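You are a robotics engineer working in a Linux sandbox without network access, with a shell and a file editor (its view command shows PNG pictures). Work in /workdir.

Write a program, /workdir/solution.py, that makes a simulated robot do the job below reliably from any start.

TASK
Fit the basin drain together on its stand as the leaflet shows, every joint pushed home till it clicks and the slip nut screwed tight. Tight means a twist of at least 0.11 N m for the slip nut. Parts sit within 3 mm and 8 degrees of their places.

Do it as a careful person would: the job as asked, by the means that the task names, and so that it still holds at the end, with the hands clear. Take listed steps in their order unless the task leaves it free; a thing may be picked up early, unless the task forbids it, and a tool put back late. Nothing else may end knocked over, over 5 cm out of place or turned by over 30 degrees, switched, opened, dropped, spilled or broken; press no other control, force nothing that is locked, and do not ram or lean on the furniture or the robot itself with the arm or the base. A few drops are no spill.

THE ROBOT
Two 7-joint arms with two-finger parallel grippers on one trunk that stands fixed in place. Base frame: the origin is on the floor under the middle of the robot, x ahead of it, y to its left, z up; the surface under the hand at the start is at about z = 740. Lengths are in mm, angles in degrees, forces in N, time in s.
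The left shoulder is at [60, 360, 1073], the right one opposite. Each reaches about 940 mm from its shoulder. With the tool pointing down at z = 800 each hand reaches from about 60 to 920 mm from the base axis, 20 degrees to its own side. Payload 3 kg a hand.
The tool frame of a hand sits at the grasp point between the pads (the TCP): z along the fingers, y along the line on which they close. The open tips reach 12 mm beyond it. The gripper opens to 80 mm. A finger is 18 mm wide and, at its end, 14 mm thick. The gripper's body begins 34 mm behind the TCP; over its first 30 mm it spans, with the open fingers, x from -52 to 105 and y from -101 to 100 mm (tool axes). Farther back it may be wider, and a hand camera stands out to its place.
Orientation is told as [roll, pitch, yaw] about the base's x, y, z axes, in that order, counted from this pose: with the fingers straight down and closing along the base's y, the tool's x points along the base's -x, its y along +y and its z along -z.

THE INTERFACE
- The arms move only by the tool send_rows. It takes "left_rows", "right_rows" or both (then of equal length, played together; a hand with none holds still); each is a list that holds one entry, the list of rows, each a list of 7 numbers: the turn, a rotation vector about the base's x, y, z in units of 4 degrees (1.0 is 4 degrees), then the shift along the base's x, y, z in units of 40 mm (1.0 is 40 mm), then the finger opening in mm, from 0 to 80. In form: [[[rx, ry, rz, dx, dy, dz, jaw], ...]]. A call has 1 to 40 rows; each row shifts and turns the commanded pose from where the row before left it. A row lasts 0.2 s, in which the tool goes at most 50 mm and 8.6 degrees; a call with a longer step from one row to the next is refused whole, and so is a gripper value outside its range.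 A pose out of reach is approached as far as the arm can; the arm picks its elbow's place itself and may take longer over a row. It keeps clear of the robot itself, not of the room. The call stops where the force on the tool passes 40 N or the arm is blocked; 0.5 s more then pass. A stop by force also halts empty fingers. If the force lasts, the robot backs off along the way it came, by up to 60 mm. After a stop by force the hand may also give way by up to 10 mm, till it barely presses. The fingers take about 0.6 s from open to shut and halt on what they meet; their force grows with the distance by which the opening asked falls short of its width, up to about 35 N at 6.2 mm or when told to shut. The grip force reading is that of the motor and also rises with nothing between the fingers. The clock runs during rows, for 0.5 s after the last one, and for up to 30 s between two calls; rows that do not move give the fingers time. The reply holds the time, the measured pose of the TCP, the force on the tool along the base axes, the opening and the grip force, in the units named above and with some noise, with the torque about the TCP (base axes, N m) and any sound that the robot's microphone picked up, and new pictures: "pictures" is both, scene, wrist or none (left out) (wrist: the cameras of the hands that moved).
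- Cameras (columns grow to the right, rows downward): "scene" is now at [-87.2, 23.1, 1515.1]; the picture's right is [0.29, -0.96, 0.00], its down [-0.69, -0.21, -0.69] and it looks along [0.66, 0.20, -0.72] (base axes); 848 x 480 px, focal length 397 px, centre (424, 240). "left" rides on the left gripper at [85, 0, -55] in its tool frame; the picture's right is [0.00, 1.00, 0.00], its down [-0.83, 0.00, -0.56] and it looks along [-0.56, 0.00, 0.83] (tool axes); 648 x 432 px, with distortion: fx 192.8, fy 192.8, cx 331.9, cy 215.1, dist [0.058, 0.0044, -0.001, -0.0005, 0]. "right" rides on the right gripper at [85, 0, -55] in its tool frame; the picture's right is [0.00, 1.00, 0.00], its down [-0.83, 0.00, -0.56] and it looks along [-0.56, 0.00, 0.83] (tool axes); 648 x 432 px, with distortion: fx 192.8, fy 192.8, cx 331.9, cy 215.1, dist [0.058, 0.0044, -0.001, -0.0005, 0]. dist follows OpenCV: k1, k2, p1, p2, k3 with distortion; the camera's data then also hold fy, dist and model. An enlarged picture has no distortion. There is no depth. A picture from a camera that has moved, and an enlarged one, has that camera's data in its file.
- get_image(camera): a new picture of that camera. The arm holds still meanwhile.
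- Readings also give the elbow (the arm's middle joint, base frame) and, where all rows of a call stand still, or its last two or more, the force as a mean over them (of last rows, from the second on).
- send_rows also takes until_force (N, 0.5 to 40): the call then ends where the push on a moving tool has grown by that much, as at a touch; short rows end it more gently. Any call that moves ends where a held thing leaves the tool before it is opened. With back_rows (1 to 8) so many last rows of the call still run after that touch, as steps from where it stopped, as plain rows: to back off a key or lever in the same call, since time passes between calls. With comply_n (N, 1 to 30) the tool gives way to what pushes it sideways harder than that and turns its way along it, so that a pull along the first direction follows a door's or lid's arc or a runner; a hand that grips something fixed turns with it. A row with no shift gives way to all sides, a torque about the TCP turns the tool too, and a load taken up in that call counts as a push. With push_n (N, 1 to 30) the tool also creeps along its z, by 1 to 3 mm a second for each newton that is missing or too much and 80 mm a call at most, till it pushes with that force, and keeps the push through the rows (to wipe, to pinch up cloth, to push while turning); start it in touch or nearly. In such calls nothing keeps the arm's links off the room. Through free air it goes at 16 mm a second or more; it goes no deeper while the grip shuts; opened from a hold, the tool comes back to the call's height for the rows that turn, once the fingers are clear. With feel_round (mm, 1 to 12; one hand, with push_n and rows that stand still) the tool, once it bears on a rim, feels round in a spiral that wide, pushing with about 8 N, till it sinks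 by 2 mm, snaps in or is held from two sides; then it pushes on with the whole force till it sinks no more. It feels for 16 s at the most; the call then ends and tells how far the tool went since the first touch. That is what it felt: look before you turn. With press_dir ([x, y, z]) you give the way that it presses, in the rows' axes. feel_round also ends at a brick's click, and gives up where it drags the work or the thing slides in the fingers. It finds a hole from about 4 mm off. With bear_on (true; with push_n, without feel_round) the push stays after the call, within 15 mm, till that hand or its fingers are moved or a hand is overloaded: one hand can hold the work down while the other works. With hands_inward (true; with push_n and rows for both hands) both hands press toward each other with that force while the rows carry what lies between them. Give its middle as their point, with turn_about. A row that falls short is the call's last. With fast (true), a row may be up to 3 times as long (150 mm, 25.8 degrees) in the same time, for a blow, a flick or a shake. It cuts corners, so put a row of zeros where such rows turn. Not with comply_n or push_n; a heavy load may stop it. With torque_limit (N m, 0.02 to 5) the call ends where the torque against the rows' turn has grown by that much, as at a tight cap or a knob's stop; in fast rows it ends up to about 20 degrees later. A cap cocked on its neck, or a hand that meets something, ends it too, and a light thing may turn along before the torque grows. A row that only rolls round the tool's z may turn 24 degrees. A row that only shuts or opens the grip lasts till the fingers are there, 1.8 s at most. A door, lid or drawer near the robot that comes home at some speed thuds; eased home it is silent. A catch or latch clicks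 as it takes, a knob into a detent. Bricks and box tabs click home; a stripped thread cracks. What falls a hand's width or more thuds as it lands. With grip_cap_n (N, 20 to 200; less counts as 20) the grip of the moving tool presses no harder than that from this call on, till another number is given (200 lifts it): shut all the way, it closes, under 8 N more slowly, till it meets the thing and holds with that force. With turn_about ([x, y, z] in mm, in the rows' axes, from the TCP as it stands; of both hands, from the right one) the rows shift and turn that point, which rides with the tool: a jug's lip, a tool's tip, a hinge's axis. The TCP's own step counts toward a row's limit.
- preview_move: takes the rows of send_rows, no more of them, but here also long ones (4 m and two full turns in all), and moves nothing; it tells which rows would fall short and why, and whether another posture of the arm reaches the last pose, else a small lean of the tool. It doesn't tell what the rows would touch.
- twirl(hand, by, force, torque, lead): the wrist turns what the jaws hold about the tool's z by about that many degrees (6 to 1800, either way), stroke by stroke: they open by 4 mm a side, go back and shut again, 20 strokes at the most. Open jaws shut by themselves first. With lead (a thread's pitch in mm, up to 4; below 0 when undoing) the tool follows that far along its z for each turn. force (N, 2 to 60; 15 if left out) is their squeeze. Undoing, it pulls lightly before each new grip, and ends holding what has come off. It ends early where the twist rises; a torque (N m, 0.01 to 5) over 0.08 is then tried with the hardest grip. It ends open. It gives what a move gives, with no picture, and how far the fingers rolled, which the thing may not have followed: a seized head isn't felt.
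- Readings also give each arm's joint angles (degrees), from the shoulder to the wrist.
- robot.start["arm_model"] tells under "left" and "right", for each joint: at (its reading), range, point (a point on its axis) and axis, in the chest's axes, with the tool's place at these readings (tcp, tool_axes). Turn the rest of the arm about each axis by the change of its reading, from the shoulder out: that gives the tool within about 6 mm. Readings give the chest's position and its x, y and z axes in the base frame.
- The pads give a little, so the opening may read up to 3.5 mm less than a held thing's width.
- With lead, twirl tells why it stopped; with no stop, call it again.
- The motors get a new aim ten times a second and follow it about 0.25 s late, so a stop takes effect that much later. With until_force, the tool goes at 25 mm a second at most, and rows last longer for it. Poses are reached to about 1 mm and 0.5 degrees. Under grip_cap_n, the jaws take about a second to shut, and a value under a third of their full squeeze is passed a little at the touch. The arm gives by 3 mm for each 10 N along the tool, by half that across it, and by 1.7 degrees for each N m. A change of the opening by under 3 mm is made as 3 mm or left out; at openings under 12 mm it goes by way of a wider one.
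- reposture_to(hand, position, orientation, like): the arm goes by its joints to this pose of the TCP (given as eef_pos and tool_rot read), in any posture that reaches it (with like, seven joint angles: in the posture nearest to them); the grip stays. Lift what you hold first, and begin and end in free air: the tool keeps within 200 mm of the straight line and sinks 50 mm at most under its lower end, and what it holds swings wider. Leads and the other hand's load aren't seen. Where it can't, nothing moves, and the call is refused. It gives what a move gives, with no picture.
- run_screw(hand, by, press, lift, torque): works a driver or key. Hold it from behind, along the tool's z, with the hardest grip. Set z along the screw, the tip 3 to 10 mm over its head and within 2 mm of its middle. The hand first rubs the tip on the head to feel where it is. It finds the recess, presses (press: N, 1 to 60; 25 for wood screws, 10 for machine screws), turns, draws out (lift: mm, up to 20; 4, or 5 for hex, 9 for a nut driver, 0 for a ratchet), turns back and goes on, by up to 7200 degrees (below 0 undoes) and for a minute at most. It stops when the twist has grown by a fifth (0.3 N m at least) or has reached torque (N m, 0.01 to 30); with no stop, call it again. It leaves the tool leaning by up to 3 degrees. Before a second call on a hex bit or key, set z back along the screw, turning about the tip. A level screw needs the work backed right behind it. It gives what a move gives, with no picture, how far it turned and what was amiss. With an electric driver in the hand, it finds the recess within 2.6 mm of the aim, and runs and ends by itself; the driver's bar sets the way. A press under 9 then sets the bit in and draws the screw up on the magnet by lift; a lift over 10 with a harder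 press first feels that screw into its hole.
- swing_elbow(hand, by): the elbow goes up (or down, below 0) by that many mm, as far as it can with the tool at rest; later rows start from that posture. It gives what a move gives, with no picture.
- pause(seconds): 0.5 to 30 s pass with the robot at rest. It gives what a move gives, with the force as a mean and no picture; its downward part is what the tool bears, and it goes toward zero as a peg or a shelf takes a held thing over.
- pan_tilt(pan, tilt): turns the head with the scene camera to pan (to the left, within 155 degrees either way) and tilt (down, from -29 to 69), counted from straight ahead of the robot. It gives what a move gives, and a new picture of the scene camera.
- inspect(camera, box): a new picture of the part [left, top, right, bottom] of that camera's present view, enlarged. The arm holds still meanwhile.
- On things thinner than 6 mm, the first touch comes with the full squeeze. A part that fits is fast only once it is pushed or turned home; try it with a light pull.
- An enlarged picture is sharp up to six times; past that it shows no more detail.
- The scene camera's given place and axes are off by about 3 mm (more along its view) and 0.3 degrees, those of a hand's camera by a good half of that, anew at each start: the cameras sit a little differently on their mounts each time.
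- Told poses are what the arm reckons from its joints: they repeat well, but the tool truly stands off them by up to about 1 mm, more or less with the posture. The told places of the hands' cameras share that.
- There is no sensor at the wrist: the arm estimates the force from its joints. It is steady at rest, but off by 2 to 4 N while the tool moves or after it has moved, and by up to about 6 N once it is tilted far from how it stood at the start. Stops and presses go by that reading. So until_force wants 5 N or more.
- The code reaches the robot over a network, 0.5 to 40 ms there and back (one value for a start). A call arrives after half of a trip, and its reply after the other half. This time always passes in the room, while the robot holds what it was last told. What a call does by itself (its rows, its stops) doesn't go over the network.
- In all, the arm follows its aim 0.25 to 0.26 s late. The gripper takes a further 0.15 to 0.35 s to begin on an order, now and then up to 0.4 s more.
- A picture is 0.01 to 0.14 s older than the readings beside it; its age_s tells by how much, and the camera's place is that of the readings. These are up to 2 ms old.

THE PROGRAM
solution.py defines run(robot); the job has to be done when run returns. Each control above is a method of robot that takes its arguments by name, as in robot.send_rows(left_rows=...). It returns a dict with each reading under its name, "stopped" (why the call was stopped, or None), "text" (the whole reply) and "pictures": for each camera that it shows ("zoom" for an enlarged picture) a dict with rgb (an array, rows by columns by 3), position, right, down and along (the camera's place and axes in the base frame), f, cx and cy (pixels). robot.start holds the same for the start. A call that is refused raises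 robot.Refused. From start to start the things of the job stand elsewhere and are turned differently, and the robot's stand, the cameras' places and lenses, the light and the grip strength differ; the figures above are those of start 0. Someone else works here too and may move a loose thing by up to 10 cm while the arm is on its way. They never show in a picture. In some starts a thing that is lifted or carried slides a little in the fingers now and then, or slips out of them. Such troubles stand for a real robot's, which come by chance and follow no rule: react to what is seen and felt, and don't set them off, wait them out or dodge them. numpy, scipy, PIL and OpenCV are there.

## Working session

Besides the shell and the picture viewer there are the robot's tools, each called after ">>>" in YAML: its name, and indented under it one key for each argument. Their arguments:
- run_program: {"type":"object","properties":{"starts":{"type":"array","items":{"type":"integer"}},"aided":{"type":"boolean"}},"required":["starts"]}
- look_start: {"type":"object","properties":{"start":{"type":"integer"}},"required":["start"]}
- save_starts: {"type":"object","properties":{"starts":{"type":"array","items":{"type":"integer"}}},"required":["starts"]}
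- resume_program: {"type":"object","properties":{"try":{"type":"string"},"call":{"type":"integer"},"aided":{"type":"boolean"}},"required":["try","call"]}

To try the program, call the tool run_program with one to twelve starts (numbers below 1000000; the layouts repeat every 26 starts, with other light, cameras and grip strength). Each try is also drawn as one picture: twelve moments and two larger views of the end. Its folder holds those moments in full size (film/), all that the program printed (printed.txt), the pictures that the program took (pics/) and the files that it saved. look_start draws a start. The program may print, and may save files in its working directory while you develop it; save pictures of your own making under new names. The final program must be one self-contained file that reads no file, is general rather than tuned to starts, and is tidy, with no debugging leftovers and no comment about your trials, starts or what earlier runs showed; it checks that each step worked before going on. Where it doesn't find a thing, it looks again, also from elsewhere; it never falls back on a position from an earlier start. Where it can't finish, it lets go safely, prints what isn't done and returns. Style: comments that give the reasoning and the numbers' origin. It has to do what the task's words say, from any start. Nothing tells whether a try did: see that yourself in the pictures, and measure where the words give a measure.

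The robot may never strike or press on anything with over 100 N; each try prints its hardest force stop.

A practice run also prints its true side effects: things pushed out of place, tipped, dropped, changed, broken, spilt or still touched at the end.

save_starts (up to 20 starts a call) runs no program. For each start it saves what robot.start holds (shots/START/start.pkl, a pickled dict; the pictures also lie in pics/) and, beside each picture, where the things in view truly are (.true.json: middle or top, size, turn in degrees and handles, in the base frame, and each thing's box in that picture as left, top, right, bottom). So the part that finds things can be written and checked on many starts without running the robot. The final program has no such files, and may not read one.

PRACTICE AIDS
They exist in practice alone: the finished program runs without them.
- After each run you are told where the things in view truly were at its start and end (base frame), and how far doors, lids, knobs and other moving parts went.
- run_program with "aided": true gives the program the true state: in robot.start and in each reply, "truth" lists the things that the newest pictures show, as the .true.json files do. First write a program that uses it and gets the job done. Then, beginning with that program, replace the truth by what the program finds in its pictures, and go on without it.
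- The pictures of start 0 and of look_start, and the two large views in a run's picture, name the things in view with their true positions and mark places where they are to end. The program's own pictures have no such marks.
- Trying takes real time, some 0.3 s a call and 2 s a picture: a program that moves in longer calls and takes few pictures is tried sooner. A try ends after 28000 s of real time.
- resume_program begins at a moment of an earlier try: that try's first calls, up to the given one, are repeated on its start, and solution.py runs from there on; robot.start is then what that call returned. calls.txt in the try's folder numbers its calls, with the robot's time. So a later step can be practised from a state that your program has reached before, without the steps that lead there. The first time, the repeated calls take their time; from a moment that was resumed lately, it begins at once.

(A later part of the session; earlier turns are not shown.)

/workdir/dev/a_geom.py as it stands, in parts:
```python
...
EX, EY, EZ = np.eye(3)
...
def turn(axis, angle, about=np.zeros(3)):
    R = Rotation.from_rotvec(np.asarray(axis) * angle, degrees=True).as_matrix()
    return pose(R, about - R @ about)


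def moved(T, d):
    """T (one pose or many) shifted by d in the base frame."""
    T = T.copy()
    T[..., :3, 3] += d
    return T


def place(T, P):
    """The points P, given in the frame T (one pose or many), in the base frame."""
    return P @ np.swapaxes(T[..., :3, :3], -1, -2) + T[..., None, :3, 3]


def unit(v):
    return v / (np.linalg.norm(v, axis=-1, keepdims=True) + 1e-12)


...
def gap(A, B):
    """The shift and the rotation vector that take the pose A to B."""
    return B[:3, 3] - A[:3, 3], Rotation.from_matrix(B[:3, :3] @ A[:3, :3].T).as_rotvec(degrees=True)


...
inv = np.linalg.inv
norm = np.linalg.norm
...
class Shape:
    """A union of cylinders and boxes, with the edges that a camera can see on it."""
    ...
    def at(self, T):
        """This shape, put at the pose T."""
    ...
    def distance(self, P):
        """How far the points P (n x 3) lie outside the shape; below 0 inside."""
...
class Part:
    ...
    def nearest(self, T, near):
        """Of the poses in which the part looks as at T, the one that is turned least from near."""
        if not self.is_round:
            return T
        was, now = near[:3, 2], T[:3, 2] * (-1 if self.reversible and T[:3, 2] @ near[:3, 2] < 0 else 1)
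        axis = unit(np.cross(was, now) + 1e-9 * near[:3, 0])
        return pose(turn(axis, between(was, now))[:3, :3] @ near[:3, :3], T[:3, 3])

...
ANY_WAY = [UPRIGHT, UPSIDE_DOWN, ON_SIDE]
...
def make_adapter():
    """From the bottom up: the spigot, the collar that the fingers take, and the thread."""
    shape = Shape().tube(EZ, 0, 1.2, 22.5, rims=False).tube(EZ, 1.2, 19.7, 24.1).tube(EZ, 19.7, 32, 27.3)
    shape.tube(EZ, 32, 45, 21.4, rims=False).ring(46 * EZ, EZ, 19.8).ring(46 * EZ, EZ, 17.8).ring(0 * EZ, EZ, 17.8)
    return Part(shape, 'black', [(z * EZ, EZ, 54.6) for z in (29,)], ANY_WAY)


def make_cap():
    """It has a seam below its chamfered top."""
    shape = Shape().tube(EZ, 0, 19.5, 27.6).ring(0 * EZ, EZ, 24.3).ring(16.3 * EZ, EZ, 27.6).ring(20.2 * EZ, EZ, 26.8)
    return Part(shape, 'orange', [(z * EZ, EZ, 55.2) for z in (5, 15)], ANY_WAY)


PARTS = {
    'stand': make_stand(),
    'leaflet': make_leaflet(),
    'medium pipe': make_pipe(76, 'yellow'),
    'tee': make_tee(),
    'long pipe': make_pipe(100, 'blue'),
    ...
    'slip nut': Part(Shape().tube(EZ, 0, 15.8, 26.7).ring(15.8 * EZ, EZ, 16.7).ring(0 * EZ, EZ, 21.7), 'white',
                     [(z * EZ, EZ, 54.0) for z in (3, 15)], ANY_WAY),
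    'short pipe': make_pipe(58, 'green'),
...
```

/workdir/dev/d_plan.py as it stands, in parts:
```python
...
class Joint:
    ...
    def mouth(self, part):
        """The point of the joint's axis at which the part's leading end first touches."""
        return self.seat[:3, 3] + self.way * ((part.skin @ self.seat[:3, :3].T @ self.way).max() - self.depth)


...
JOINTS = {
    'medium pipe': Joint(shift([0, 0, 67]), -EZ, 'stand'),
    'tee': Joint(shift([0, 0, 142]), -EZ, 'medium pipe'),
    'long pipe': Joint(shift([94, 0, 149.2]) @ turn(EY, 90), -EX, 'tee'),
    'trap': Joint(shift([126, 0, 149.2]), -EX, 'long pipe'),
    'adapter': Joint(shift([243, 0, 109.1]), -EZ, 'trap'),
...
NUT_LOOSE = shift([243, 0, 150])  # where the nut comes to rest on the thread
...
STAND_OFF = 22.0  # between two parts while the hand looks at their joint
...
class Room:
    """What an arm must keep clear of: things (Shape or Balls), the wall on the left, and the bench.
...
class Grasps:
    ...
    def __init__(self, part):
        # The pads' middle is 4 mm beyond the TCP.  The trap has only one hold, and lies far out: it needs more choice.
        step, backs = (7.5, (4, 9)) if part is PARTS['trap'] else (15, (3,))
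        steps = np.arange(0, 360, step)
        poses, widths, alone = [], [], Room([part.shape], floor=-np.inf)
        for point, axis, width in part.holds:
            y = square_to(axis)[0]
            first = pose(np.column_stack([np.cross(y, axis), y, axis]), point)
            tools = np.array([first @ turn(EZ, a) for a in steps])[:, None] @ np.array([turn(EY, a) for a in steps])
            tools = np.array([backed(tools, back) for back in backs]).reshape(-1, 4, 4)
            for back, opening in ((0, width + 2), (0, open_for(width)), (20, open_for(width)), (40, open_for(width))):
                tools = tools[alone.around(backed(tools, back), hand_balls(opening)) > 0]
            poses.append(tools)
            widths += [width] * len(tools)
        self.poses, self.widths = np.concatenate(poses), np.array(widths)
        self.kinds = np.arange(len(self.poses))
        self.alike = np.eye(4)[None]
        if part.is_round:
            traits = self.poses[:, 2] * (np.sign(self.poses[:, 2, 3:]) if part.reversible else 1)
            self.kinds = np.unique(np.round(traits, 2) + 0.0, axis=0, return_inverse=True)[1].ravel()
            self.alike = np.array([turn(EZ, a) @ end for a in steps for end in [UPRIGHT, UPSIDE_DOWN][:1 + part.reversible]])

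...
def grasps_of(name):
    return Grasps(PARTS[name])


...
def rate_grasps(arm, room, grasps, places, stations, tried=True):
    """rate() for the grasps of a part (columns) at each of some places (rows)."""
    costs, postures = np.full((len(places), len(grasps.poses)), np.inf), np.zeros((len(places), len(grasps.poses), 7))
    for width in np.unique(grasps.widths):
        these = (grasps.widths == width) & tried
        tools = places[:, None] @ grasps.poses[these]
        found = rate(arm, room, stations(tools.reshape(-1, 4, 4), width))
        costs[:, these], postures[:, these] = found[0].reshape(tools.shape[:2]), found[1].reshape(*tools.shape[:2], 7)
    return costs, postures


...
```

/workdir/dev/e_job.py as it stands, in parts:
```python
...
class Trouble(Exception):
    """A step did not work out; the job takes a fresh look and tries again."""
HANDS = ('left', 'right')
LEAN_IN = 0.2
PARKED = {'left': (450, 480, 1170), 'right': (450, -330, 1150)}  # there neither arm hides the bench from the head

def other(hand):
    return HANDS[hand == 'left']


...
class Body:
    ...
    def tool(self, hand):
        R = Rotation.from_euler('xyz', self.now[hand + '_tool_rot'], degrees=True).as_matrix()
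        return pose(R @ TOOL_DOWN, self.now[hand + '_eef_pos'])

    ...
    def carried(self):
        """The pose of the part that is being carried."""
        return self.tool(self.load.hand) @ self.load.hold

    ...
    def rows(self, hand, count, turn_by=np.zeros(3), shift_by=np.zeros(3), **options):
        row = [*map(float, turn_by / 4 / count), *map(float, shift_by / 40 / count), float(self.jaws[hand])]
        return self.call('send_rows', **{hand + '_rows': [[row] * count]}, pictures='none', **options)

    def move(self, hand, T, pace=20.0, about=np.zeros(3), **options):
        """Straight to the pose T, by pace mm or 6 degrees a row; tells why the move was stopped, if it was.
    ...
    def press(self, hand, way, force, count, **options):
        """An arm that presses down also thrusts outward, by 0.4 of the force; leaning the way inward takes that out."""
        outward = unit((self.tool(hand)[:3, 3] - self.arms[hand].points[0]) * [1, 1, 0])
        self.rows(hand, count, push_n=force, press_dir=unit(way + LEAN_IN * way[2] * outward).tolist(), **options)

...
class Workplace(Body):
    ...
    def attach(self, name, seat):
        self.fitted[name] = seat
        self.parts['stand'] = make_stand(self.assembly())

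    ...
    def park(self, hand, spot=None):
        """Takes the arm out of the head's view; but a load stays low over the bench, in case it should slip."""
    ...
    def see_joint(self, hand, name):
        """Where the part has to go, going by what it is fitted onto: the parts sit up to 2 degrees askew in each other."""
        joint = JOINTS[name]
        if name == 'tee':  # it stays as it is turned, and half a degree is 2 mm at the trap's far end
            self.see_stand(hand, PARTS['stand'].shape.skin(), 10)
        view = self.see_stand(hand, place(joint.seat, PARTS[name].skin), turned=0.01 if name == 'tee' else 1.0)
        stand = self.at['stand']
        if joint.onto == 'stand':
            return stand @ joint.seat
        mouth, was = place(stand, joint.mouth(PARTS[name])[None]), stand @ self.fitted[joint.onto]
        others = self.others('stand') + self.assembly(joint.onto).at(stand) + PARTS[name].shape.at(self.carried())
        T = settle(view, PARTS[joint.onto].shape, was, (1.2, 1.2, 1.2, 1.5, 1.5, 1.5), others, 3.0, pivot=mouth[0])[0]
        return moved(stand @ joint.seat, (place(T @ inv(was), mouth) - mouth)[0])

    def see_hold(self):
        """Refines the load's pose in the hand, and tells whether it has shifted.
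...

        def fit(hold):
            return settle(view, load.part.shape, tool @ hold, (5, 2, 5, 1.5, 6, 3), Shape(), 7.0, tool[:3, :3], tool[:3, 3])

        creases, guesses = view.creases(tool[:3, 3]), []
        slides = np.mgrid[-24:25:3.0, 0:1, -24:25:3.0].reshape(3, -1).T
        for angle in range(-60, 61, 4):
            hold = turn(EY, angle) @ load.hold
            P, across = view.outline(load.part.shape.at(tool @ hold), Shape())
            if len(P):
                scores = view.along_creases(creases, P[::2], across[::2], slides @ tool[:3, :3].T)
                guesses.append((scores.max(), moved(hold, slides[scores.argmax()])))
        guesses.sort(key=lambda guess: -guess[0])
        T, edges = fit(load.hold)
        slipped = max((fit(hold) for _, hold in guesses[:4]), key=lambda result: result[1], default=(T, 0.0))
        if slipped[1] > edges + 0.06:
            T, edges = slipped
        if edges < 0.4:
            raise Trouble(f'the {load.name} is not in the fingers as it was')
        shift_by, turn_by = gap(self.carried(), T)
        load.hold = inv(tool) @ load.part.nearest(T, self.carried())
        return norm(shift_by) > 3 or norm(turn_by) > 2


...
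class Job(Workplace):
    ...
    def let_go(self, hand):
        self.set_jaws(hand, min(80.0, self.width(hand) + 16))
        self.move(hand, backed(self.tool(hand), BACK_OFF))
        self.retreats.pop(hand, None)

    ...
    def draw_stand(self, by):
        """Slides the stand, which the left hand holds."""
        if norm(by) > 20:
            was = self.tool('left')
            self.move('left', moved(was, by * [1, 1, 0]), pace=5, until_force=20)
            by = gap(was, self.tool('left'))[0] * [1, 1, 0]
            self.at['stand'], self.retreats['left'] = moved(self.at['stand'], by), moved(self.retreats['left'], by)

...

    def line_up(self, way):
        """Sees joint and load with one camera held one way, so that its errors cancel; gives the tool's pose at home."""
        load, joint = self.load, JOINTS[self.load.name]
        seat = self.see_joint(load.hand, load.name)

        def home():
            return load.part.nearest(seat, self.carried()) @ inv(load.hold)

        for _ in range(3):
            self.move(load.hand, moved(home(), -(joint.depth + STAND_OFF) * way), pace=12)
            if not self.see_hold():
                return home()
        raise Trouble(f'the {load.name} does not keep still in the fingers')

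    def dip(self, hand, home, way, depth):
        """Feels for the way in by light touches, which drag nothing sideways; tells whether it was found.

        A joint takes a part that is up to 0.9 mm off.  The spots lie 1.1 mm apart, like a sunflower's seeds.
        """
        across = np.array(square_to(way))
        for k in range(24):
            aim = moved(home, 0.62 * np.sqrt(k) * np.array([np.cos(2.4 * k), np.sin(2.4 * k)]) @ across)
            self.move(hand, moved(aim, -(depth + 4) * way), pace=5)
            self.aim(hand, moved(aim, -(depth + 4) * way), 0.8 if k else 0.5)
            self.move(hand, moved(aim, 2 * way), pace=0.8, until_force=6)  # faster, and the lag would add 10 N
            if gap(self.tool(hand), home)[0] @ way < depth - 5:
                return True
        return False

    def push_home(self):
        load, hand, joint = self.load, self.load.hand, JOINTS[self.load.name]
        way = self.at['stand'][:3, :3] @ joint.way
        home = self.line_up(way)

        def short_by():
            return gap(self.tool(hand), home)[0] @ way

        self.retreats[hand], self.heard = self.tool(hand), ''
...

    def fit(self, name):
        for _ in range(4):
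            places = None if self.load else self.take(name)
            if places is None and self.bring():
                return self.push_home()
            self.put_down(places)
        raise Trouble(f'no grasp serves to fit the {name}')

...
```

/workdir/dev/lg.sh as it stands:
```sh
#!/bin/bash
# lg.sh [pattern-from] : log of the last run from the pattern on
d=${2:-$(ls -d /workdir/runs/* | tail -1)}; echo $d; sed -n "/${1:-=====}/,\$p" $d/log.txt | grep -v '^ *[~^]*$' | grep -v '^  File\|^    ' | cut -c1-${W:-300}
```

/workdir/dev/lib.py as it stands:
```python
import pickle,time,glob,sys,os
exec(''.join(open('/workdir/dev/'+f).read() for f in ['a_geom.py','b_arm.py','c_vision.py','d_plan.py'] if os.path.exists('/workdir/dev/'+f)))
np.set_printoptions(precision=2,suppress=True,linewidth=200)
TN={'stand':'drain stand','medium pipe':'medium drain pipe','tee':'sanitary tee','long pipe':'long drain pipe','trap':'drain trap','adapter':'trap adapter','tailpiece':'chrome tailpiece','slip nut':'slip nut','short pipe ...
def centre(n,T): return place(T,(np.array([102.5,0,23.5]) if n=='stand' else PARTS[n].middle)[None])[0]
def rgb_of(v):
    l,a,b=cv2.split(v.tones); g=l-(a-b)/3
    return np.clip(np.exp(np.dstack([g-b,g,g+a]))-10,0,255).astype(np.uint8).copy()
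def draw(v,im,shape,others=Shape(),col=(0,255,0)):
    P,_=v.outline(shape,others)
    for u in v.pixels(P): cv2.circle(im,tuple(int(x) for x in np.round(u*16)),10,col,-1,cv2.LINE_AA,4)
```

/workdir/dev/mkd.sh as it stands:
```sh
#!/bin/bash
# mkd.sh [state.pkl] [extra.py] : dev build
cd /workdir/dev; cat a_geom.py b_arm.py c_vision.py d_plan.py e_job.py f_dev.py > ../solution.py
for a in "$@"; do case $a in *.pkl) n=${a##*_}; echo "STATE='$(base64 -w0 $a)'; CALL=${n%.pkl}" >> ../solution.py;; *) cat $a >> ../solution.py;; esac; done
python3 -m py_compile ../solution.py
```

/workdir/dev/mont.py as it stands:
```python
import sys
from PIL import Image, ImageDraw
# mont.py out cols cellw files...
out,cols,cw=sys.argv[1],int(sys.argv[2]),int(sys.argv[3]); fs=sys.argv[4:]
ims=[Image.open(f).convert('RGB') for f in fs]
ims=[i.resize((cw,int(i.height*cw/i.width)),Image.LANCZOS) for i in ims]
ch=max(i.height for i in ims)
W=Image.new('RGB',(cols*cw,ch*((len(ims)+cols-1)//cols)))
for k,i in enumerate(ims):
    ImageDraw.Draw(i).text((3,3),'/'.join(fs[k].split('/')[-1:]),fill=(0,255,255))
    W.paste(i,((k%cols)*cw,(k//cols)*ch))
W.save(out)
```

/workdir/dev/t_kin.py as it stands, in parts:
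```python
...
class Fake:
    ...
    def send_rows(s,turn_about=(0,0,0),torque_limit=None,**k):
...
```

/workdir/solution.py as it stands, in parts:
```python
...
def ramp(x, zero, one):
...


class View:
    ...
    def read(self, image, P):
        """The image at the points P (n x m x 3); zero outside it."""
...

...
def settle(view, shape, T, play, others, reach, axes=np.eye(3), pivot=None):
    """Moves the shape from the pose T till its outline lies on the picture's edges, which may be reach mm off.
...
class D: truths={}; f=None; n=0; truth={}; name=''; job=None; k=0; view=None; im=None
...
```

View /workdir/dev/m.png

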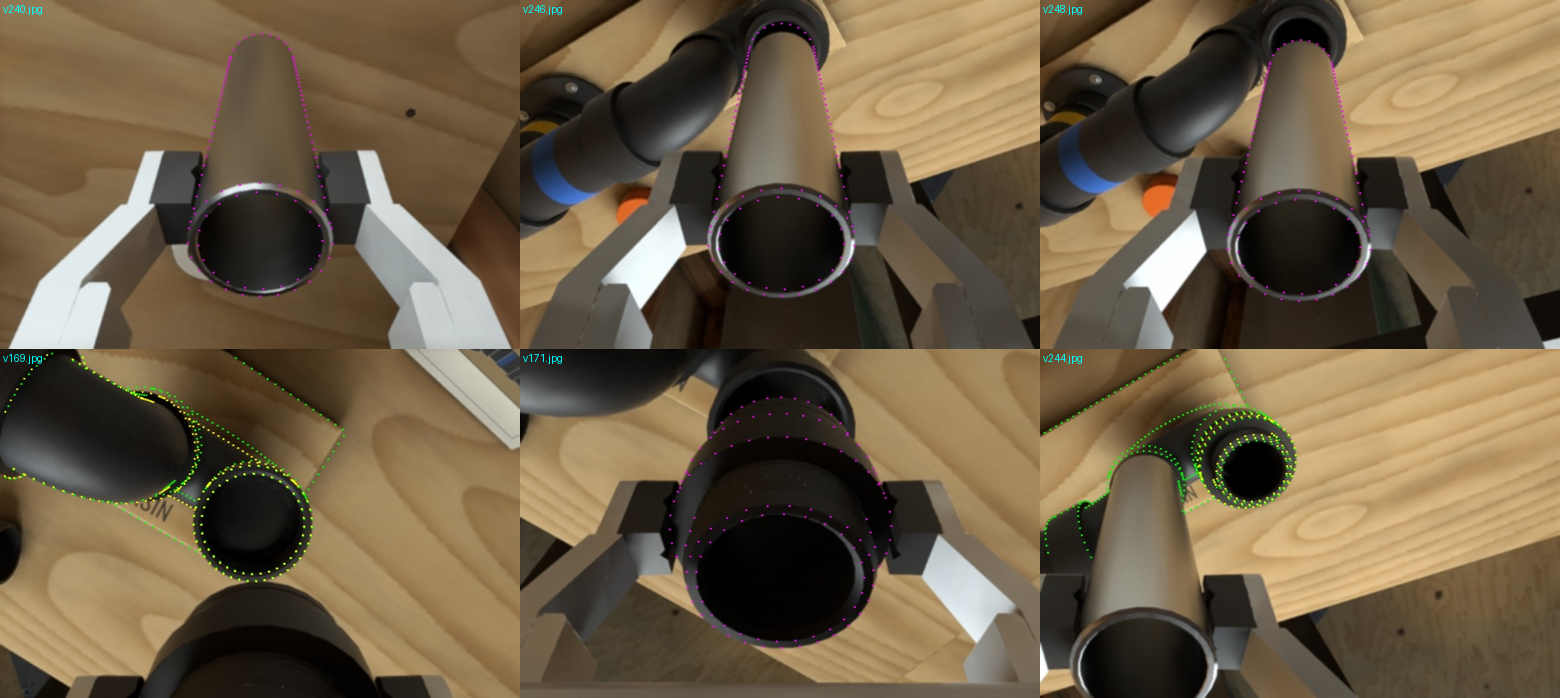

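```bash
cd /workdir/dev; python3 - <<'E'
import re
def sub(f,a,b,n=1):
    s=open(f).read(); assert s.count(a)>=1,(f,a); open(f,'w').write(s.replace(a,b,n))
sub('a_geom.py',"for z in (29,)], ANY_WAY)","for z in (29, 34)], ANY_WAY)")
sub('a_geom.py',"[(z * EZ, EZ, 54.0) for z in (3, 15)]","[(z * EZ, EZ, 54.0) for z in (2.3, 13.5)]")
sub('a_geom.py',"[(z * EZ, EZ, 55.2) for z in (5, 15)]","[(z * EZ, EZ, 55.2) for z in (6, 14)]")
sub('d_plan.py',"""        poses, widths, alone = [], [], Room([part.shape], floor=-np.inf)
""","""        poses, widths, touches, alone = [], [], [], Room([part.shape], floor=-np.inf)
""")
sub('d_plan.py',"""            widths += [width] * len(tools)
        self.poses, self.widths = np.concatenate(poses), np.array(widths)
""","""            widths += [width] * len(tools)
            line = point + np.outer(np.arange(-15.5, 16), axis)
            line = place(inv(tools), line[part.shape.distance(line + (width / 2 - 1) * y) < 0])
            touches.append((np.abs(line[..., ::2] - [0, 4]) < 9).all(2).sum(1))
        self.poses, self.widths = np.concatenate(poses), np.array(widths)
        self.risks = 1.5 * ramp(np.concatenate(touches), 13, 8)  # a pad that touches along less than 13 mm may lose the part
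""")
sub('d_plan.py',"""found[1].reshape(*tools.shape[:2], 7)
    return costs, postures""","""found[1].reshape(*tools.shape[:2], 7)
    return costs + grasps.risks, postures""")
sub('e_job.py',"LEAN_IN = 0.2\n","")
sub('e_job.py','''"""An arm that presses down also thrusts outward, by 0.4 of the force; leaning the way inward takes that out."""''','''"""An arm that presses down also thrusts outward, by 0.3 of the force; leaning the way inward by 0.15 takes that out."""''')
sub('e_job.py',"LEAN_IN * way[2]","0.15 * way[2]")
sub('e_job.py','''        """Where the part has to go, going by what it is fitted onto: the parts sit up to 2 degrees askew in each other."""''','''        """Where the part has to go, going by what it is fitted onto: the parts sit up to 2 degrees askew in each other."""''')
sub('e_job.py','''        T = settle(view, PARTS[joint.onto].shape, was, (1.2, 1.2, 1.2, 1.5, 1.5, 1.5), others, 3.0, pivot=mouth[0])[0]
        return moved(stand @ joint.seat, (place(T @ inv(was), mouth) - mouth)[0])
''','''        T = settle(view, PARTS[joint.onto].shape, was, (1.2, 1.2, 1.2, 2, 2, 2), others, 3.0, pivot=mouth[0])[0]
        way, tilt = stand[:3, :3] @ joint.way, gap(was, T)[1]
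        tilt -= way * (tilt @ way)
        # The joint's play takes up the first degree, so that the errors don't add up along the drain.
        return moved(turn(unit(tilt), max(norm(tilt) - 1, 0), mouth[0]) @ stand @ joint.seat, (place(T @ inv(was), mouth) - mouth)[0])
''')
sub('e_job.py','''        def fit(hold):
            return settle(view, load.part.shape, tool @ hold, (5, 2, 5, 1.5, 6, 3), Shape(), 7.0, tool[:3, :3], tool[:3, 3])
''','''        def fit(hold, reach):
            return settle(view, load.part.shape, tool @ hold, (5, 2, 5, 1.5, 6, 3), Shape(), reach, tool[:3, :3], tool[:3, 3])
''')
sub('e_job.py','''        T, edges = fit(load.hold)
        slipped = max((fit(hold) for _, hold in guesses[:4]), key=lambda result: result[1], default=(T, 0.0))
        if slipped[1] > edges + 0.06:
''','''        T, edges = fit(load.hold, 2.0)  # from farther off, the rim of a socket behind would draw it
        slipped = max((fit(hold, 6.0) for hold in [load.hold] + [hold for _, hold in guesses[:4]]), key=lambda result: result[1])
        if slipped[1] > edges + 0.04:
''')
a=open('e_job.py').read()
i=a.index("    def line_up(self, way):"); j=a.index("    def dip(self")
a=a[:i]+'''    def line_up(self):
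        """Sees joint and load with one camera held one way, so that its errors cancel; gives the tool's pose at home, and the way."""
        load, joint = self.load, JOINTS[self.load.name]
        seat = self.see_joint(load.hand, load.name)
        way = (seat @ inv(joint.seat))[:3, :3] @ joint.way

        def home():
            return load.part.nearest(seat, self.carried()) @ inv(load.hold)

        for _ in range(3):
            self.move(load.hand, moved(home(), -(joint.depth + STAND_OFF) * way), pace=12)
            if not self.see_hold():
                return home(), way
        raise Trouble(f'the {load.name} does not keep still in the fingers')

'''+a[j:]
i=a.index("    def push_home(self):"); j=a.index("    def fit(self, name):")
a=a[:i]+'''    def click(self, hand, way):
        """Pushes till the joint clicks and stays so; tells whether it did."""
        def is_fast():
            return self.heard.rfind('snap') > self.heard.rfind('pop')

        for force, deeper in ((18, 0), (30, 0), (30, 2), (30, 2)):  # a joint takes up to 25 N, and friction some more
            if not is_fast():
                self.press(hand, way, force, 8)
            if deeper and not is_fast():
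                self.rows(hand, 4, shift_by=deeper * way)  # 7 N more
            if deeper or is_fast():
                self.press(hand, way, 6, 8)  # else the arm would spring forward when the fingers open
            if is_fast():
                return True
        return False

    def push_home(self):
        load, hand, joint = self.load, self.load.hand, JOINTS[self.load.name]
        home, way = self.line_up()

        def short_by():
            return gap(self.tool(hand), home)[0] @ way

        self.retreats[hand], self.heard = self.tool(hand), ''
        if not self.dip(hand, home, way, joint.depth):
            raise Trouble(f'the {load.name} found no way in')
        self.retreats[hand] = moved(self.tool(hand), (short_by() - joint.depth - STAND_OFF) * way)
        for _ in range(5) if load.name == 'tee' and 'snap' not in self.heard else ():
            astray = gap(self.tool(hand), home)[1][2]
            if abs(astray) > 0.2:
                self.move(hand, turn(EZ, astray, self.carried()[:3, 3]) @ self.tool(hand))
        if load.name == 'tailpiece':
            self.press(hand, way, 8, 10)
        if not (self.click(hand, way) if joint.clicks else load.name == 'slip nut' or short_by() < 4):
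            raise Trouble(f'the {load.name} did not go home')
        self.attach(load.name, NUT_LOOSE if load.name == 'slip nut' else joint.seat)
        self.let_go(hand)
        if joint.level:
            self.park(hand)
            self.draw_stand(gap(self.at['stand'], self.stand_home)[0])
            self.let_go('left')

'''+a[j:]
open('e_job.py','w').write(a)
E
cat > t6.py <<'E'
from lib import *
for n in JOINTS:
    g=grasps_of(n); print(n,len(g.poses),np.unique(g.risks.round(1),return_counts=True))
E
python3 t6.py; cat > stop.py <<'E'
_p2=Job.persist
def persist(self,step,tries=8):
    if getattr(step,'args',[''])[0] in(STOP,) and not D.skip: raise SystemError('stop')
    return _p2(self,step,3)
Job.persist=persist
E
./mkd.sh ../runs/023_start49/state_151.pkl stop.py; echo "STOP='short pipe'" >> ../solution.py
```

```text
medium pipe 1728 (array([0.]), array([1728]))
tee 1151 (array([0. , 0.3, 0.6]), array([948, 117,  86]))
long pipe 1728 (array([0.]), array([1728]))
trap 2554 (array([0.]), array([2554]))
adapter 744 (array([0.3, 0.6, 0.9, 1.5]), array([360,  72,  48, 264]))
tailpiece 1392 (array([0.]), array([1392]))
slip nut 1152 (array([0. , 0.3, 0.6, 0.9]), array([288, 336, 384, 144]))
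short pipe 1440 (array([0.]), array([1440]))
cap 1152 (array([0.]), array([1152]))
```

>>> resume_program:
  try: "023_start49"
  call: 151
  aided: true

```text
start 49: the program ran to its end; ended at 426 s after 103 calls; force stops 0; side effects: none; picture: runs/027_start49/film.png
truly, at the start (base frame, mm): drain stand middle [768.0, 183.0, 763.0], turned -82.0 degrees; chrome tailpiece middle [666.0, 534.0, 795.0], turned -83.0 degrees; medium drain pipe middle [706.0, 636.0, 764.0], turned 107.0 degrees; sanitary tee middle [748.0, 435.0, 795.0], turned -25.0 degrees; long drain pipe middle [589.0, -53.0, 764.0], turned -29.0 degrees; drain trap middle [753.0, -117.0, 769.0], turned 176.0 degrees; trap adapter middle [645.0, 473.0, 763.0], turned -90.0 degrees; slip nut middle [819.0, 540.0, 748.0], turned 41.0 degrees; short drain pipe middle [610.0, 177.0, 764.0], turned -145.0 degrees; test cap middle [615.0, 273.0, 750.0], turned 75.0 degrees
truly, at the end (base frame, mm): drain stand middle [761.0, 177.0, 763.0], turned -83.0 degrees; chrome tailpiece middle [612.0, -175.0, 756.0], turned -32.0 degrees; medium drain pipe middle [748.0, 279.0, 807.0], turned -82.0 degrees; sanitary tee middle [750.0, 262.0, 882.0], turned -82.0 degrees; long drain pipe middle [761.0, 185.0, 889.0], turned -172.0 degrees; drain trap middle [772.0, 81.0, 839.0], turned -173.0 degrees; trap adapter middle [780.0, 37.0, 872.0], turned 132.0 degrees; slip nut middle [819.0, 540.0, 748.0], turned 41.0 degrees; short drain pipe middle [610.0, 177.0, 764.0], turned -145.0 degrees; test cap middle [615.0, 273.0, 750.0], turned 75.0 degrees
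Stopped, as the stand is not where it was.  Not done: fit the tailpiece; fit the slip nut; tighten the slip nut; fit the short pipe; fit the cap
182 the adapter did not go home; 220 the stand is not where it was; 229 the stand is not where it was; 238 the stand is not where it was
```

```bash
cd /workdir/dev; W=230 ./lg.sh "===== adapter" ../runs/027_start49 | sed 's/ | stan.*//' | grep -v '^search\|^survey\|repo' | sed -n 8,75p;  python3 mont.py m.png 3 520 ../runs/027_start49/v220.jpg ../runs/027_start49/v229.jpg ../runs/027_start49/v238.jpg
```

```text
  163 send l t282  [645.7 471.9 811.1] [ -0.2  15.  -60.2] F [-2.1 -0.7 -1.5] w54.4  
hold adapter v164 0.76 0.76 0.50 0.45 0.49 0.49 moved [-0.3 -0.  -0.5] [-0.1 -0.2 -0. ] [645.5 471.6 801.9] err[ 0.5 -0.4 -1.1]
settle stand v168 e0.54 moved [0.4 2.8 0.3] [ 0.1  0.1 -1.1] [761.4 176.3 763.5] err[ 0.4 -0.7  0.5] yaw-82.6
settle trap v168 e0.69 moved [ 0.5 -0.2  0. ] [-0.6  3.5  0.5] [772.   80.8 839.5] err[0.  0.8 0.5] yaw-82.0
  169 send l t290  [782.4  36.4 919.6] [  1.2  12.6 158.6] F [-1.1 -1.1 -0.7] w54.4  
hold adapter v170 0.79 0.79 0.47 0.50 0.47 0.50 moved [ 1.1  0.4 -0.1] [-0.3  0.4 -0.1] [782.7  36.1 910.7] err[ 0.7  0.1 -0.3]
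  171 send l t292  [780.5  36.6 903.6] [  0.7  12.5 158.5] F [-0.5 -0.7  0.1] w54.4  
  172 send l t293  [781.1  36.7 901.5] [  0.7  12.4 158.5] F [-0.4 -1.4 -0.7] w54.4  
  173 send l t294  [781.   37.2 902.7] [  1.2  12.6 158.6] F [-0.9 -1.  -1.1] w54.4  
  174 send l t300 {'until_force': 6} [780.3  36.6 882. ] [  0.8  12.4 158.5] F [-0.9 -1.8  0.9] w54.4 ['stopped in row 31 (left hand): FORCE'] adap [780, 37, 873] y128.0 t3
dip adapter True off [ 0.3 -0.1 -0. ] short 1.6
  175 send l t302 {'push_n': 18} [780.2  36.7 881.2] [  1.1  13.  158.6] F [-0.2 -1.9 17.9] w54.4  adap [780, 37, 873] y128.0 t3
  176 send l t305 {'push_n': 30} [780.1  36.8 880.9] [  1.4  13.6 158.7] F [ 0.1 -2.1 29.6] w54.4  adap [780, 37, 872] y128.0 t3
  177 send l t307 {'push_n': 30} [780.1  36.8 880.9] [  1.5  13.6 158.7] F [ 0.3 -2.2 29.8] w54.4  adap [780, 37, 872] y128.0 t3
  178 send l t308  [780.1  36.8 880.8] [  1.6  13.6 158.7] F [-0.8 -1.3 32.6] w54.4  
  179 send l t310 {'push_n': 6} [780.6  36.6 881.5] [  1.   12.5 158.5] F [-2.1 -3.3  6.4] w54.4  adap [780, 37, 873] y128.0 t3
  180 send l t312 {'push_n': 30} [780.4  36.8 880.9] [  1.5  13.5 158.6] F [-2.2 -1.2 30.1] w54.2  adap [780, 37, 872] y128.0 t3
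  181 send l t314  [780.5  36.5 880.6] [  1.5  13.3 158.6] F [-2. -1. 33.] w54.2 ['heard: snap'] adap [780, 37, 872] y128.0 t4
  182 send l t316 {'push_n': 6} [781.2  36.2 881.7] [  1.   12.7 158.5] F [-2.3 -2.6  5.8] w54.2 ['heard: pop'] adap [781, 36, 873] y128.0 t4
TROUBLE 182 the adapter did not go home
  183 send l t317  [781.3  37.7 916.3] [  0.8  12.  158.5] F [ 0.5 -1.5  0. ] w54.2  
settle stand v191 e0.55 moved [-0.2 -0.2 -0. ] [0.1 0.2 0. ] [761.3 176.1 763.2] err[ 0.3 -0.9  0.2] yaw-82.6
settle trap v191 e0.70 moved [ 0.5 -0.1 -0.6] [-0.8  3.5  0.5] [772.   80.6 838.8] err[ 0.  -0.4 -0.2] yaw-82.1
  192 send l t334  [781.2  38.  919.5] [  0.9  12.6 157.6] F [ 0.2 -1.3 -0.3] w54.2  
hold adapter v193 0.79 0.79 0.51 0.53 0.52 0.52 moved [-0.6 -0.3 -0.2] [ 0.3 -1.2  0.1] [781.5  38.1 910.6] err[ 0.5  0.1 -0.4]
  194 send l t335  [780.9  36.1 901.6] [  1.4  13.9 157.7] F [ 0.2 -0.5 -0.9] w54.2  
  195 send l t336  [780.6  37.2 901.4] [  1.4  13.9 157.7] F [ 0.  -0.8 -0.8] w54.2  
  196 send l t337  [780.8  36.2 901.9] [  1.1  13.2 157.7] F [ 0.2 -0.7 -0.5] w54.2  
  197 send l t343 {'until_force': 6} [780.4  36.4 883.2] [  1.3  13.5 157.7] F [-0.9 -0.2  0. ] w54.0 ['stopped in row 30 (left hand): FORCE'] adap [780, 36, 873] y132.0 t3
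dip adapter True off [ 0.4 -0.1 -0. ] short 3.3
  198 send l t346 {'push_n': 18} [780.2  36.4 881.5] [  1.4  14.3 157.7] F [-2.1  0.2 18.7] w54.0 ['heard: snap'] adap [780, 36, 872] y132.0 t4
  199 send l t348 {'push_n': 6} [780.3  36.4 881.7] [  1.4  13.9 157.7] F [-3.9  1.2  6.7] w54.0  adap [780, 36, 872] y132.0 t4
  200 send l t349  [780.2  36.4 881.8] [  1.5  14.  157.7] F [-0.8 -0.7 -0.6] w70.0  
  201 send l t350  [768.6  43.2 925.3] [  1.5  14.  157.7] F [ 0.8 -0.9 -0.8] w70.0  
===== tailpiece call 201 cpu 5
plan tailpiece ('left', 'hold', array([ 0.7,  0.2, 42.9]), 'z', array([-0.2, -0.1, -1. ]), 'q', array([-16.,  36.,  -0.,  87.,  -0.,  72.,  -1.]), None) 0.3s
  207 send l t360  [ 449.8  479.9 1169.9] [ 0.2 -0.2 -0.1] F [-0.9 -0.9 -0.7] w52.0  
  211 send l t364  [684.3 538.2 905.1] [-0.3 15.  14.9] F [ 0.3 -0.2 -0.1] w52.0  
  212 send l t367 {'until_force': 14} [667.5 535.1 837.3] [ 0.3 14.9 15. ] F [-0.6 -0.5  0.6] w52.0  tail [666, 534, 795] y-83.0 t0
  213 send l t368  [666.6 534.1 837.3] [-0.2 15.  14.9] F [-0.6 -0.7  0.4] w52.0  
  214 send l t369  [666.6 534.1 837.4] [-0.2 15.  14.9] F [-0.4 -0.6  0.6] w31.6  
  215 send l t370  [666.9 534.1 877.5] [-0.2 15.1 14.9] F [ 0.  -0.7 -0.3] w31.6  
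hold tailpiece v216 0.61 0.61 0.54 0.53 0.74 0.51 moved [-51.6  -1.7  -8.6] [  1.  -38.7   0.4] [717.2 545.7 829.6] err[50.2 11.7 -5.4]
settle stand v220 e0.33 moved [-0.2  0.9 -1.7] [0.  0.2 0.3] [761.8 177.2 761.8] err[ 0.8  0.2 -1.2] yaw-82.2
TROUBLE 220 the stand is not where it was
settle stand v229 e0.34 moved [-0.3  0.8 -1.5] [0.  0.2 0.3] [761.6 177.  762. ] err[ 0.6  0.  -1. ] yaw-82.3
TROUBLE 229 the stand is not where it was
settle stand v238 e0.10 moved [0.4 1.  0.2] [ 0.   0.  -0.2] [761.3 177.2 763.7] err[0.3 0.2 0.7] yaw-82.8
TROUBLE 238 the stand is not where it was
===== end call 238 cpu 9
hold tailpiece v248 0.50 0.80 0.67 0.69 0.57 0.80 moved [3.  0.  3.9] [0.2 1.5 0.2] [ 602.1 -194.1  843.1] err[ 17.1  24.9 -34.9]
  249 send l t417  [ 599.6 -196.7  876.6] [ 1.8 52.2 61.2] F [ 1.   0.6 -2. ] w30.8  
  250 send l t419 {'until_force': 5} [ 599.  -195.8  860.3] [ 1.8 52.2 61.2] F [ 1.   0.2 -0.5] w30.8  stan [761, 177, 763] y-83.0 t0
  251 send l t420  [ 599.  -195.8  860.3] [ 1.8 52.2 61.2] F [ 1.1  0.3 -0.1] w46.8  
  252 send l t422  [ 619.5 -161.8  890.6] [ 1.8 52.2 61.2] F [ 1.5  1.2 -1.1] w46.8  
cpu 10
```

View /workdir/dev/m.png

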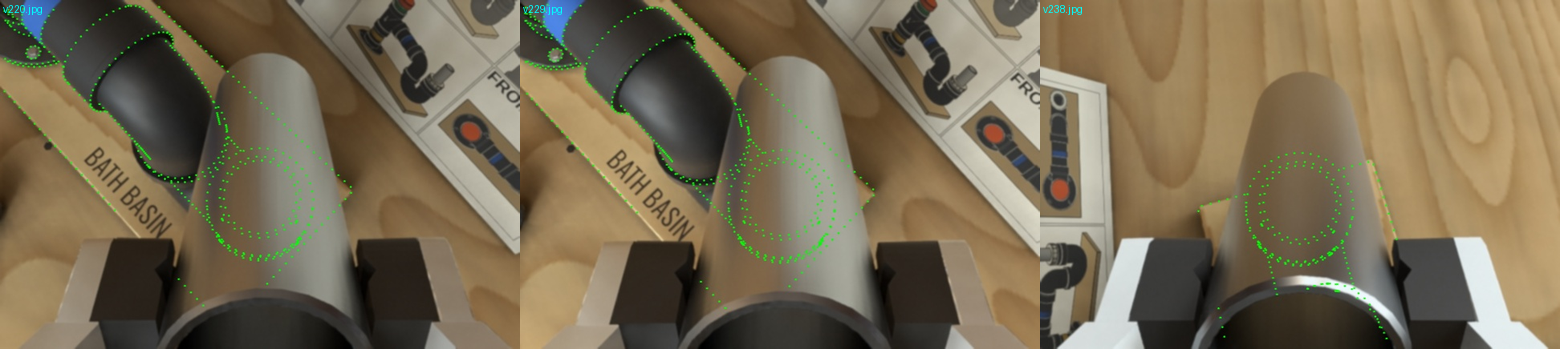

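```bash
cd /workdir/dev; cat > x.py <<'E'
def run(robot):
    now=dict(robot.start)
    def go(label,n=8,row=(0,0,0,0,0,0),jaw=0,**k):
        r=robot.send_rows(left_rows=[[[*map(float,row),jaw]]*n],pictures='none',**k); now.update(r)
        t=[t for t in r.get('truth') or [] if t['name']=='trap adapter']
        print(label,r['left_eef_pos'],r['left_tool_rot'],'F',r['left_ft_force'],'M',r['left_moment'],[l for l in r['text'].splitlines() if l.startswith(('heard','stopped'))],t and (t[0]['centre'][2],t[0]['tilt']))
    d=[-0.13,0.06,-1]
    go('rest',3)
    go('p10',push_n=10,press_dir=d)
    go('p25',push_n=25,press_dir=d)
    go('p25c',10,push_n=25,press_dir=d,comply_n=3)
    go('p25c',10,push_n=25,press_dir=d,comply_n=3)
    go('p6',push_n=6,press_dir=d)
    go('p6c',10,push_n=6,press_dir=d,comply_n=3)
    go('open',1,jaw=70)
E
cp x.py ../solution.py
```

```text
(no output)
```

>>> resume_program:
  try: "026_start49"
  call: 174
  aided: true

```text
start 49: the program ran to its end; ended at 318 s after 8 calls; force stops 0; side effects: none; picture: runs/028_start49/film.png
truly, at the start (base frame, mm): drain stand middle [768.0, 183.0, 763.0], turned -82.0 degrees; chrome tailpiece middle [666.0, 534.0, 795.0], turned -83.0 degrees; medium drain pipe middle [706.0, 636.0, 764.0], turned 107.0 degrees; sanitary tee middle [748.0, 435.0, 795.0], turned -25.0 degrees; long drain pipe middle [589.0, -53.0, 764.0], turned -29.0 degrees; drain trap middle [753.0, -117.0, 769.0], turned 176.0 degrees; trap adapter middle [645.0, 473.0, 763.0], turned -90.0 degrees; slip nut middle [819.0, 540.0, 748.0], turned 41.0 degrees; short drain pipe middle [610.0, 177.0, 764.0], turned -145.0 degrees; test cap middle [615.0, 273.0, 750.0], turned 75.0 degrees
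truly, at the end (base frame, mm): drain stand middle [761.0, 177.0, 763.0], turned -83.0 degrees; chrome tailpiece middle [666.0, 534.0, 795.0], turned -83.0 degrees; medium drain pipe middle [748.0, 278.0, 807.0], turned -82.0 degrees; sanitary tee middle [750.0, 262.0, 882.0], turned -82.0 degrees; long drain pipe middle [760.0, 185.0, 889.0], turned -172.0 degrees; drain trap middle [772.0, 80.0, 839.0], turned -173.0 degrees; trap adapter middle [780.0, 36.0, 872.0], turned -177.0 degrees; slip nut middle [819.0, 540.0, 748.0], turned 41.0 degrees; short drain pipe middle [610.0, 177.0, 764.0], turned -145.0 degrees; test cap middle [615.0, 273.0, 750.0], turned 75.0 degrees; leaflet middle [1007.0, 120.0, 873.0], turned -89.0 degrees
rest [778.8, 36.0, 883.2] [-0.1, 14.4, -141.3] F [-0.3, -1.5, 2.7] M [0.05, -0.14, -0.1] [] (874.0, 1)
p10 [778.7, 35.8, 882.0] [-0.1, 14.5, -141.3] F [0.2, -0.8, 9.8] M [0.23, -0.09, -0.13] [] (873.0, 1)
p25 [778.9, 35.8, 881.6] [0.0, 14.8, -141.3] F [1.7, 1.2, 23.8] M [0.44, 0.13, -0.17] [] (873.0, 1)
p25c [778.8, 35.9, 881.5] [0.0, 14.8, -141.3] F [2.3, -0.6, 24.8] M [0.43, 0.15, -0.12] [] (873.0, 2)
p25c [779.0, 36.0, 880.7] [-0.5, 14.9, -141.2] F [2.9, -0.5, 25.0] M [0.5, 0.11, -0.02] ['heard: snap'] (872.0, 3)
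p6 [779.0, 36.0, 880.9] [-0.5, 14.6, -141.2] F [2.3, -1.4, 5.5] M [0.23, -0.21, -0.03] [] (872.0, 3)
p6c [779.0, 36.0, 880.9] [-0.5, 14.6, -141.2] F [2.2, -1.4, 5.3] M [0.21, -0.21, -0.06] [] (872.0, 3)
open [779.0, 36.1, 880.9] [-0.5, 14.6, -141.2] F [-0.1, -1.5, 0.5] M [0.26, -0.15, -0.02] [] (872.0, 4)
```

```bash
cd /workdir/dev; python3 mont.py m.png 3 520 ../runs/027_start49/v216.jpg ../runs/026_start49/v290.jpg ../runs/027_start49/v248.jpg; cat lib.py cases.py t_kin.py both.sh
```

```text
import pickle,time,glob,sys,os
exec(''.join(open('/workdir/dev/'+f).read() for f in ['a_geom.py','b_arm.py','c_vision.py','d_plan.py'] if os.path.exists('/workdir/dev/'+f)))
np.set_printoptions(precision=2,suppress=True,linewidth=200)
TN={'stand':'drain stand','medium pipe':'medium drain pipe','tee':'sanitary tee','long pipe':'long drain pipe','trap':'drain trap','adapter':'trap adapter','tailpiece':'chrome tailpiece','slip nut':'slip nut','short pipe':'short drain pipe','cap':'test cap','leaflet':'leaflet'}
def centre(n,T): return place(T,(np.array([102.5,0,23.5]) if n=='stand' else PARTS[n].middle)[None])[0]
def rgb_of(v):
    l,a,b=cv2.split(v.tones); g=l-(a-b)/3
    return np.clip(np.exp(np.dstack([g-b,g,g+a]))-10,0,255).astype(np.uint8).copy()
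def draw(v,im,shape,others=Shape(),col=(0,255,0)):
    P,_=v.outline(shape,others)
    for u in v.pixels(P): cv2.circle(im,tuple(int(x) for x in np.round(u*16)),10,col,-1,cv2.LINE_AA,4)
# collect see_part cases from old-format runs
from lib import *
import re,json
from PIL import Image
def pic(d,n):
    k=[int(l.split()[0]) for l in open(d+'/calls.txt') if 'inspect' in l].index(n); f=sorted(glob.glob(d+'/pics/*_zoom.json'),key=lambda f:int(f.split('/')[-1].split('_')[0]))[k]; p=json.load(open(f)); p['rgb']=np.array(Image.open(f[:-4]+'png').convert('RGB')); return p
if __name__=='__main__':
  cases=[]
  for d in sorted(glob.glob('../runs/02[23]_*')):
    L=open(d+'/log.txt').read().split('\n'); st=None
    for i,l in enumerate(L):
        if l.startswith('====='):
            n=int(l.split('call ')[1].split()[0]); f=d+'/state_%d.pkl'%n
            st=pickle.load(open(f,'rb'))[0] if os.path.exists(f) else None
        if l.startswith('search') and ' repo ' in L[i-1] and not L[i+1].startswith(('search','survey')) and st:
            name=l[7:].split(' m0')[0].split(' m-')[0]; p=L[i-1].split(); n=int(p[0])+1; hand={'l':'left','r':'right'}[p[2]]; w=float(re.search(r' w([\d.]+)',L[i-1]).group(1))
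            if name not in st['at']: continue
            cases.append(dict(d=d,n=n,name=name,hand=hand,w=w,at=st['at'],fitted=st['fitted'],mount=st['mounts'][hand],was=l))
  pickle.dump(cases,open('cases.pkl','wb')); print(len(cases))
from t_plan import *
import resource,warnings; warnings.simplefilter('ignore')
exec(open('e_job.py').read())
class Fake:
    class Refused(Exception): pass
    def __init__(s,st):
        s.start=st; s.now=dict(st); chest=pose(np.array(st['chest axes']).T,st['chest position']); s.A={h:Arm(st['arm_model'][h],chest) for h in HANDS}; s.n=0; s.job=None; s.want=50; s.turned=0
    def set(s,h,q):
        T=s.A[h].chain(np.array(q)[None])[0][0]; s.now[h+'_joint angles']=list(q); s.now[h+'_eef_pos']=T[:3,3]
        s.now[h+'_tool_rot']=Rotation.from_matrix(T[:3,:3]@TOOL_DOWN).as_euler('xyz',degrees=True); s.n+=1
        return {**s.now,'stopped':None,'text':'heard: snap'}
    def reposture_to(s,hand,position,orientation,like): return s.set(hand,like)
    def send_rows(s,turn_about=(0,0,0),torque_limit=None,**k):
        h='left' if 'left_rows' in k else 'right'; rows=np.array(k[h+'_rows'][0]); q=np.array(s.now[h+'_joint angles'],float); T=s.A[h].chain(q[None])[0][0]
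        s.now[h+'_grip_width']=rows[-1,6] or s.want; ab=T[:3,:3].T@np.array(turn_about,float)
        if torque_limit:
            s.turned+=1
            if s.turned>2: return {**s.set(h,q),'stopped':'torque'}
        for r in rows:
            T=moved(turn(r[:3]*4,1,T[:3,3]+T[:3,:3]@ab)@T,r[3:6]*40); Q,ok=s.A[h].solve(T[None],q); q=Q[0]
        if not ok[0]: OUT.append('(unreached)')
        return s.set(h,q)
OUT=[]
def wrap(cls,name,after):
    old=getattr(cls,name) if isinstance(cls,type) else cls[name]
    def new(*a,**k):
        r=old(*a,**k); after(r,*a,**k); return r
    if isinstance(cls,type): setattr(cls,name,new)
    else: cls[name]=new
wrap(globals(),'plan_pick',lambda p,arms,rooms,n,T,*a: OUT.append('%s:%s'%(n[:3],'%s%s'%(p[0][0],'' if p[3] is None else '>') if p else 'NONE')))
wrap(Job,'draw_stand',lambda r,j,by: norm(by)>20 and OUT.append('d%.0f'%norm(by)))
wrap(globals(),'plan_drag',lambda p,*a: OUT.append('drag:%s'%((p[0],p[2].round().tolist()) if p else 'NONE',)))
wrap(globals(),'plan_strokes',lambda p,*a: OUT.append('str:%s'%('%s%d'%(p[0][0],p[2]) if p else 'NONE')))
class KJob(Job):
    def survey(s):
        for h in HANDS: s.park(h)
    def see_part(s,*a): pass
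    def see_stand(s,*a,**k): pass
    def see_hold(s): return False
    def see_joint(s,h,n): return s.at['stand']@JOINTS[n].seat
    def see_nut(s,h): return 6.5*(s.robot.turned>0)
    def grip(s,h,w): s.robot.want=w-1; Job.grip(s,h,w)
def trial(s,change=None):
    st,at=layout(s); r=Fake(st); j=KJob(r); OUT.clear(); t0=time.time()
    if change: change(at)
    for h in HANDS: j.park(h)
    j.at=at; j.wall={1:830,21:778}.get(s,731); j.front=min(place(T,PARTS[n].skin)[:,0].min() for n,T in at.items()); j.stand_home=at['stand']
    for n in [*list(JOINTS)[:7],'tighten',*list(JOINTS)[7:]]:
        tr=j.persist(j.tighten if n=='tighten' else functools.partial(j.fit,n),tries=1)
        if tr:
            OUT.append('<<%s>>'%tr); j.load=None; j.at.pop(n,None); j.back_away()
            if n!='tighten': j.attach(n,NUT_LOOSE if n=='slip nut' else JOINTS[n].seat)
    print(s,' '.join(OUT),'slid%.0f'%norm(gap(j.stand_home,j.at['stand'])[0]),'%d calls %.0fs %dMB'%(r.n,time.time()-t0,resource.getrusage(0).ru_maxrss/1024),flush=True)
if __name__=='__main__':
    for s in map(int,sys.argv[1:]): trial(s)
#!/bin/bash
export OMP_NUM_THREADS=1; f=$1; shift; l=${@:-$(seq 0 25)}; echo $l | tr ' ' '\n' | xargs -P2 -n1 python3 $f 2>&1 | grep -v "^ \|^Traceback" | sort -n | cut -c1-260
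```

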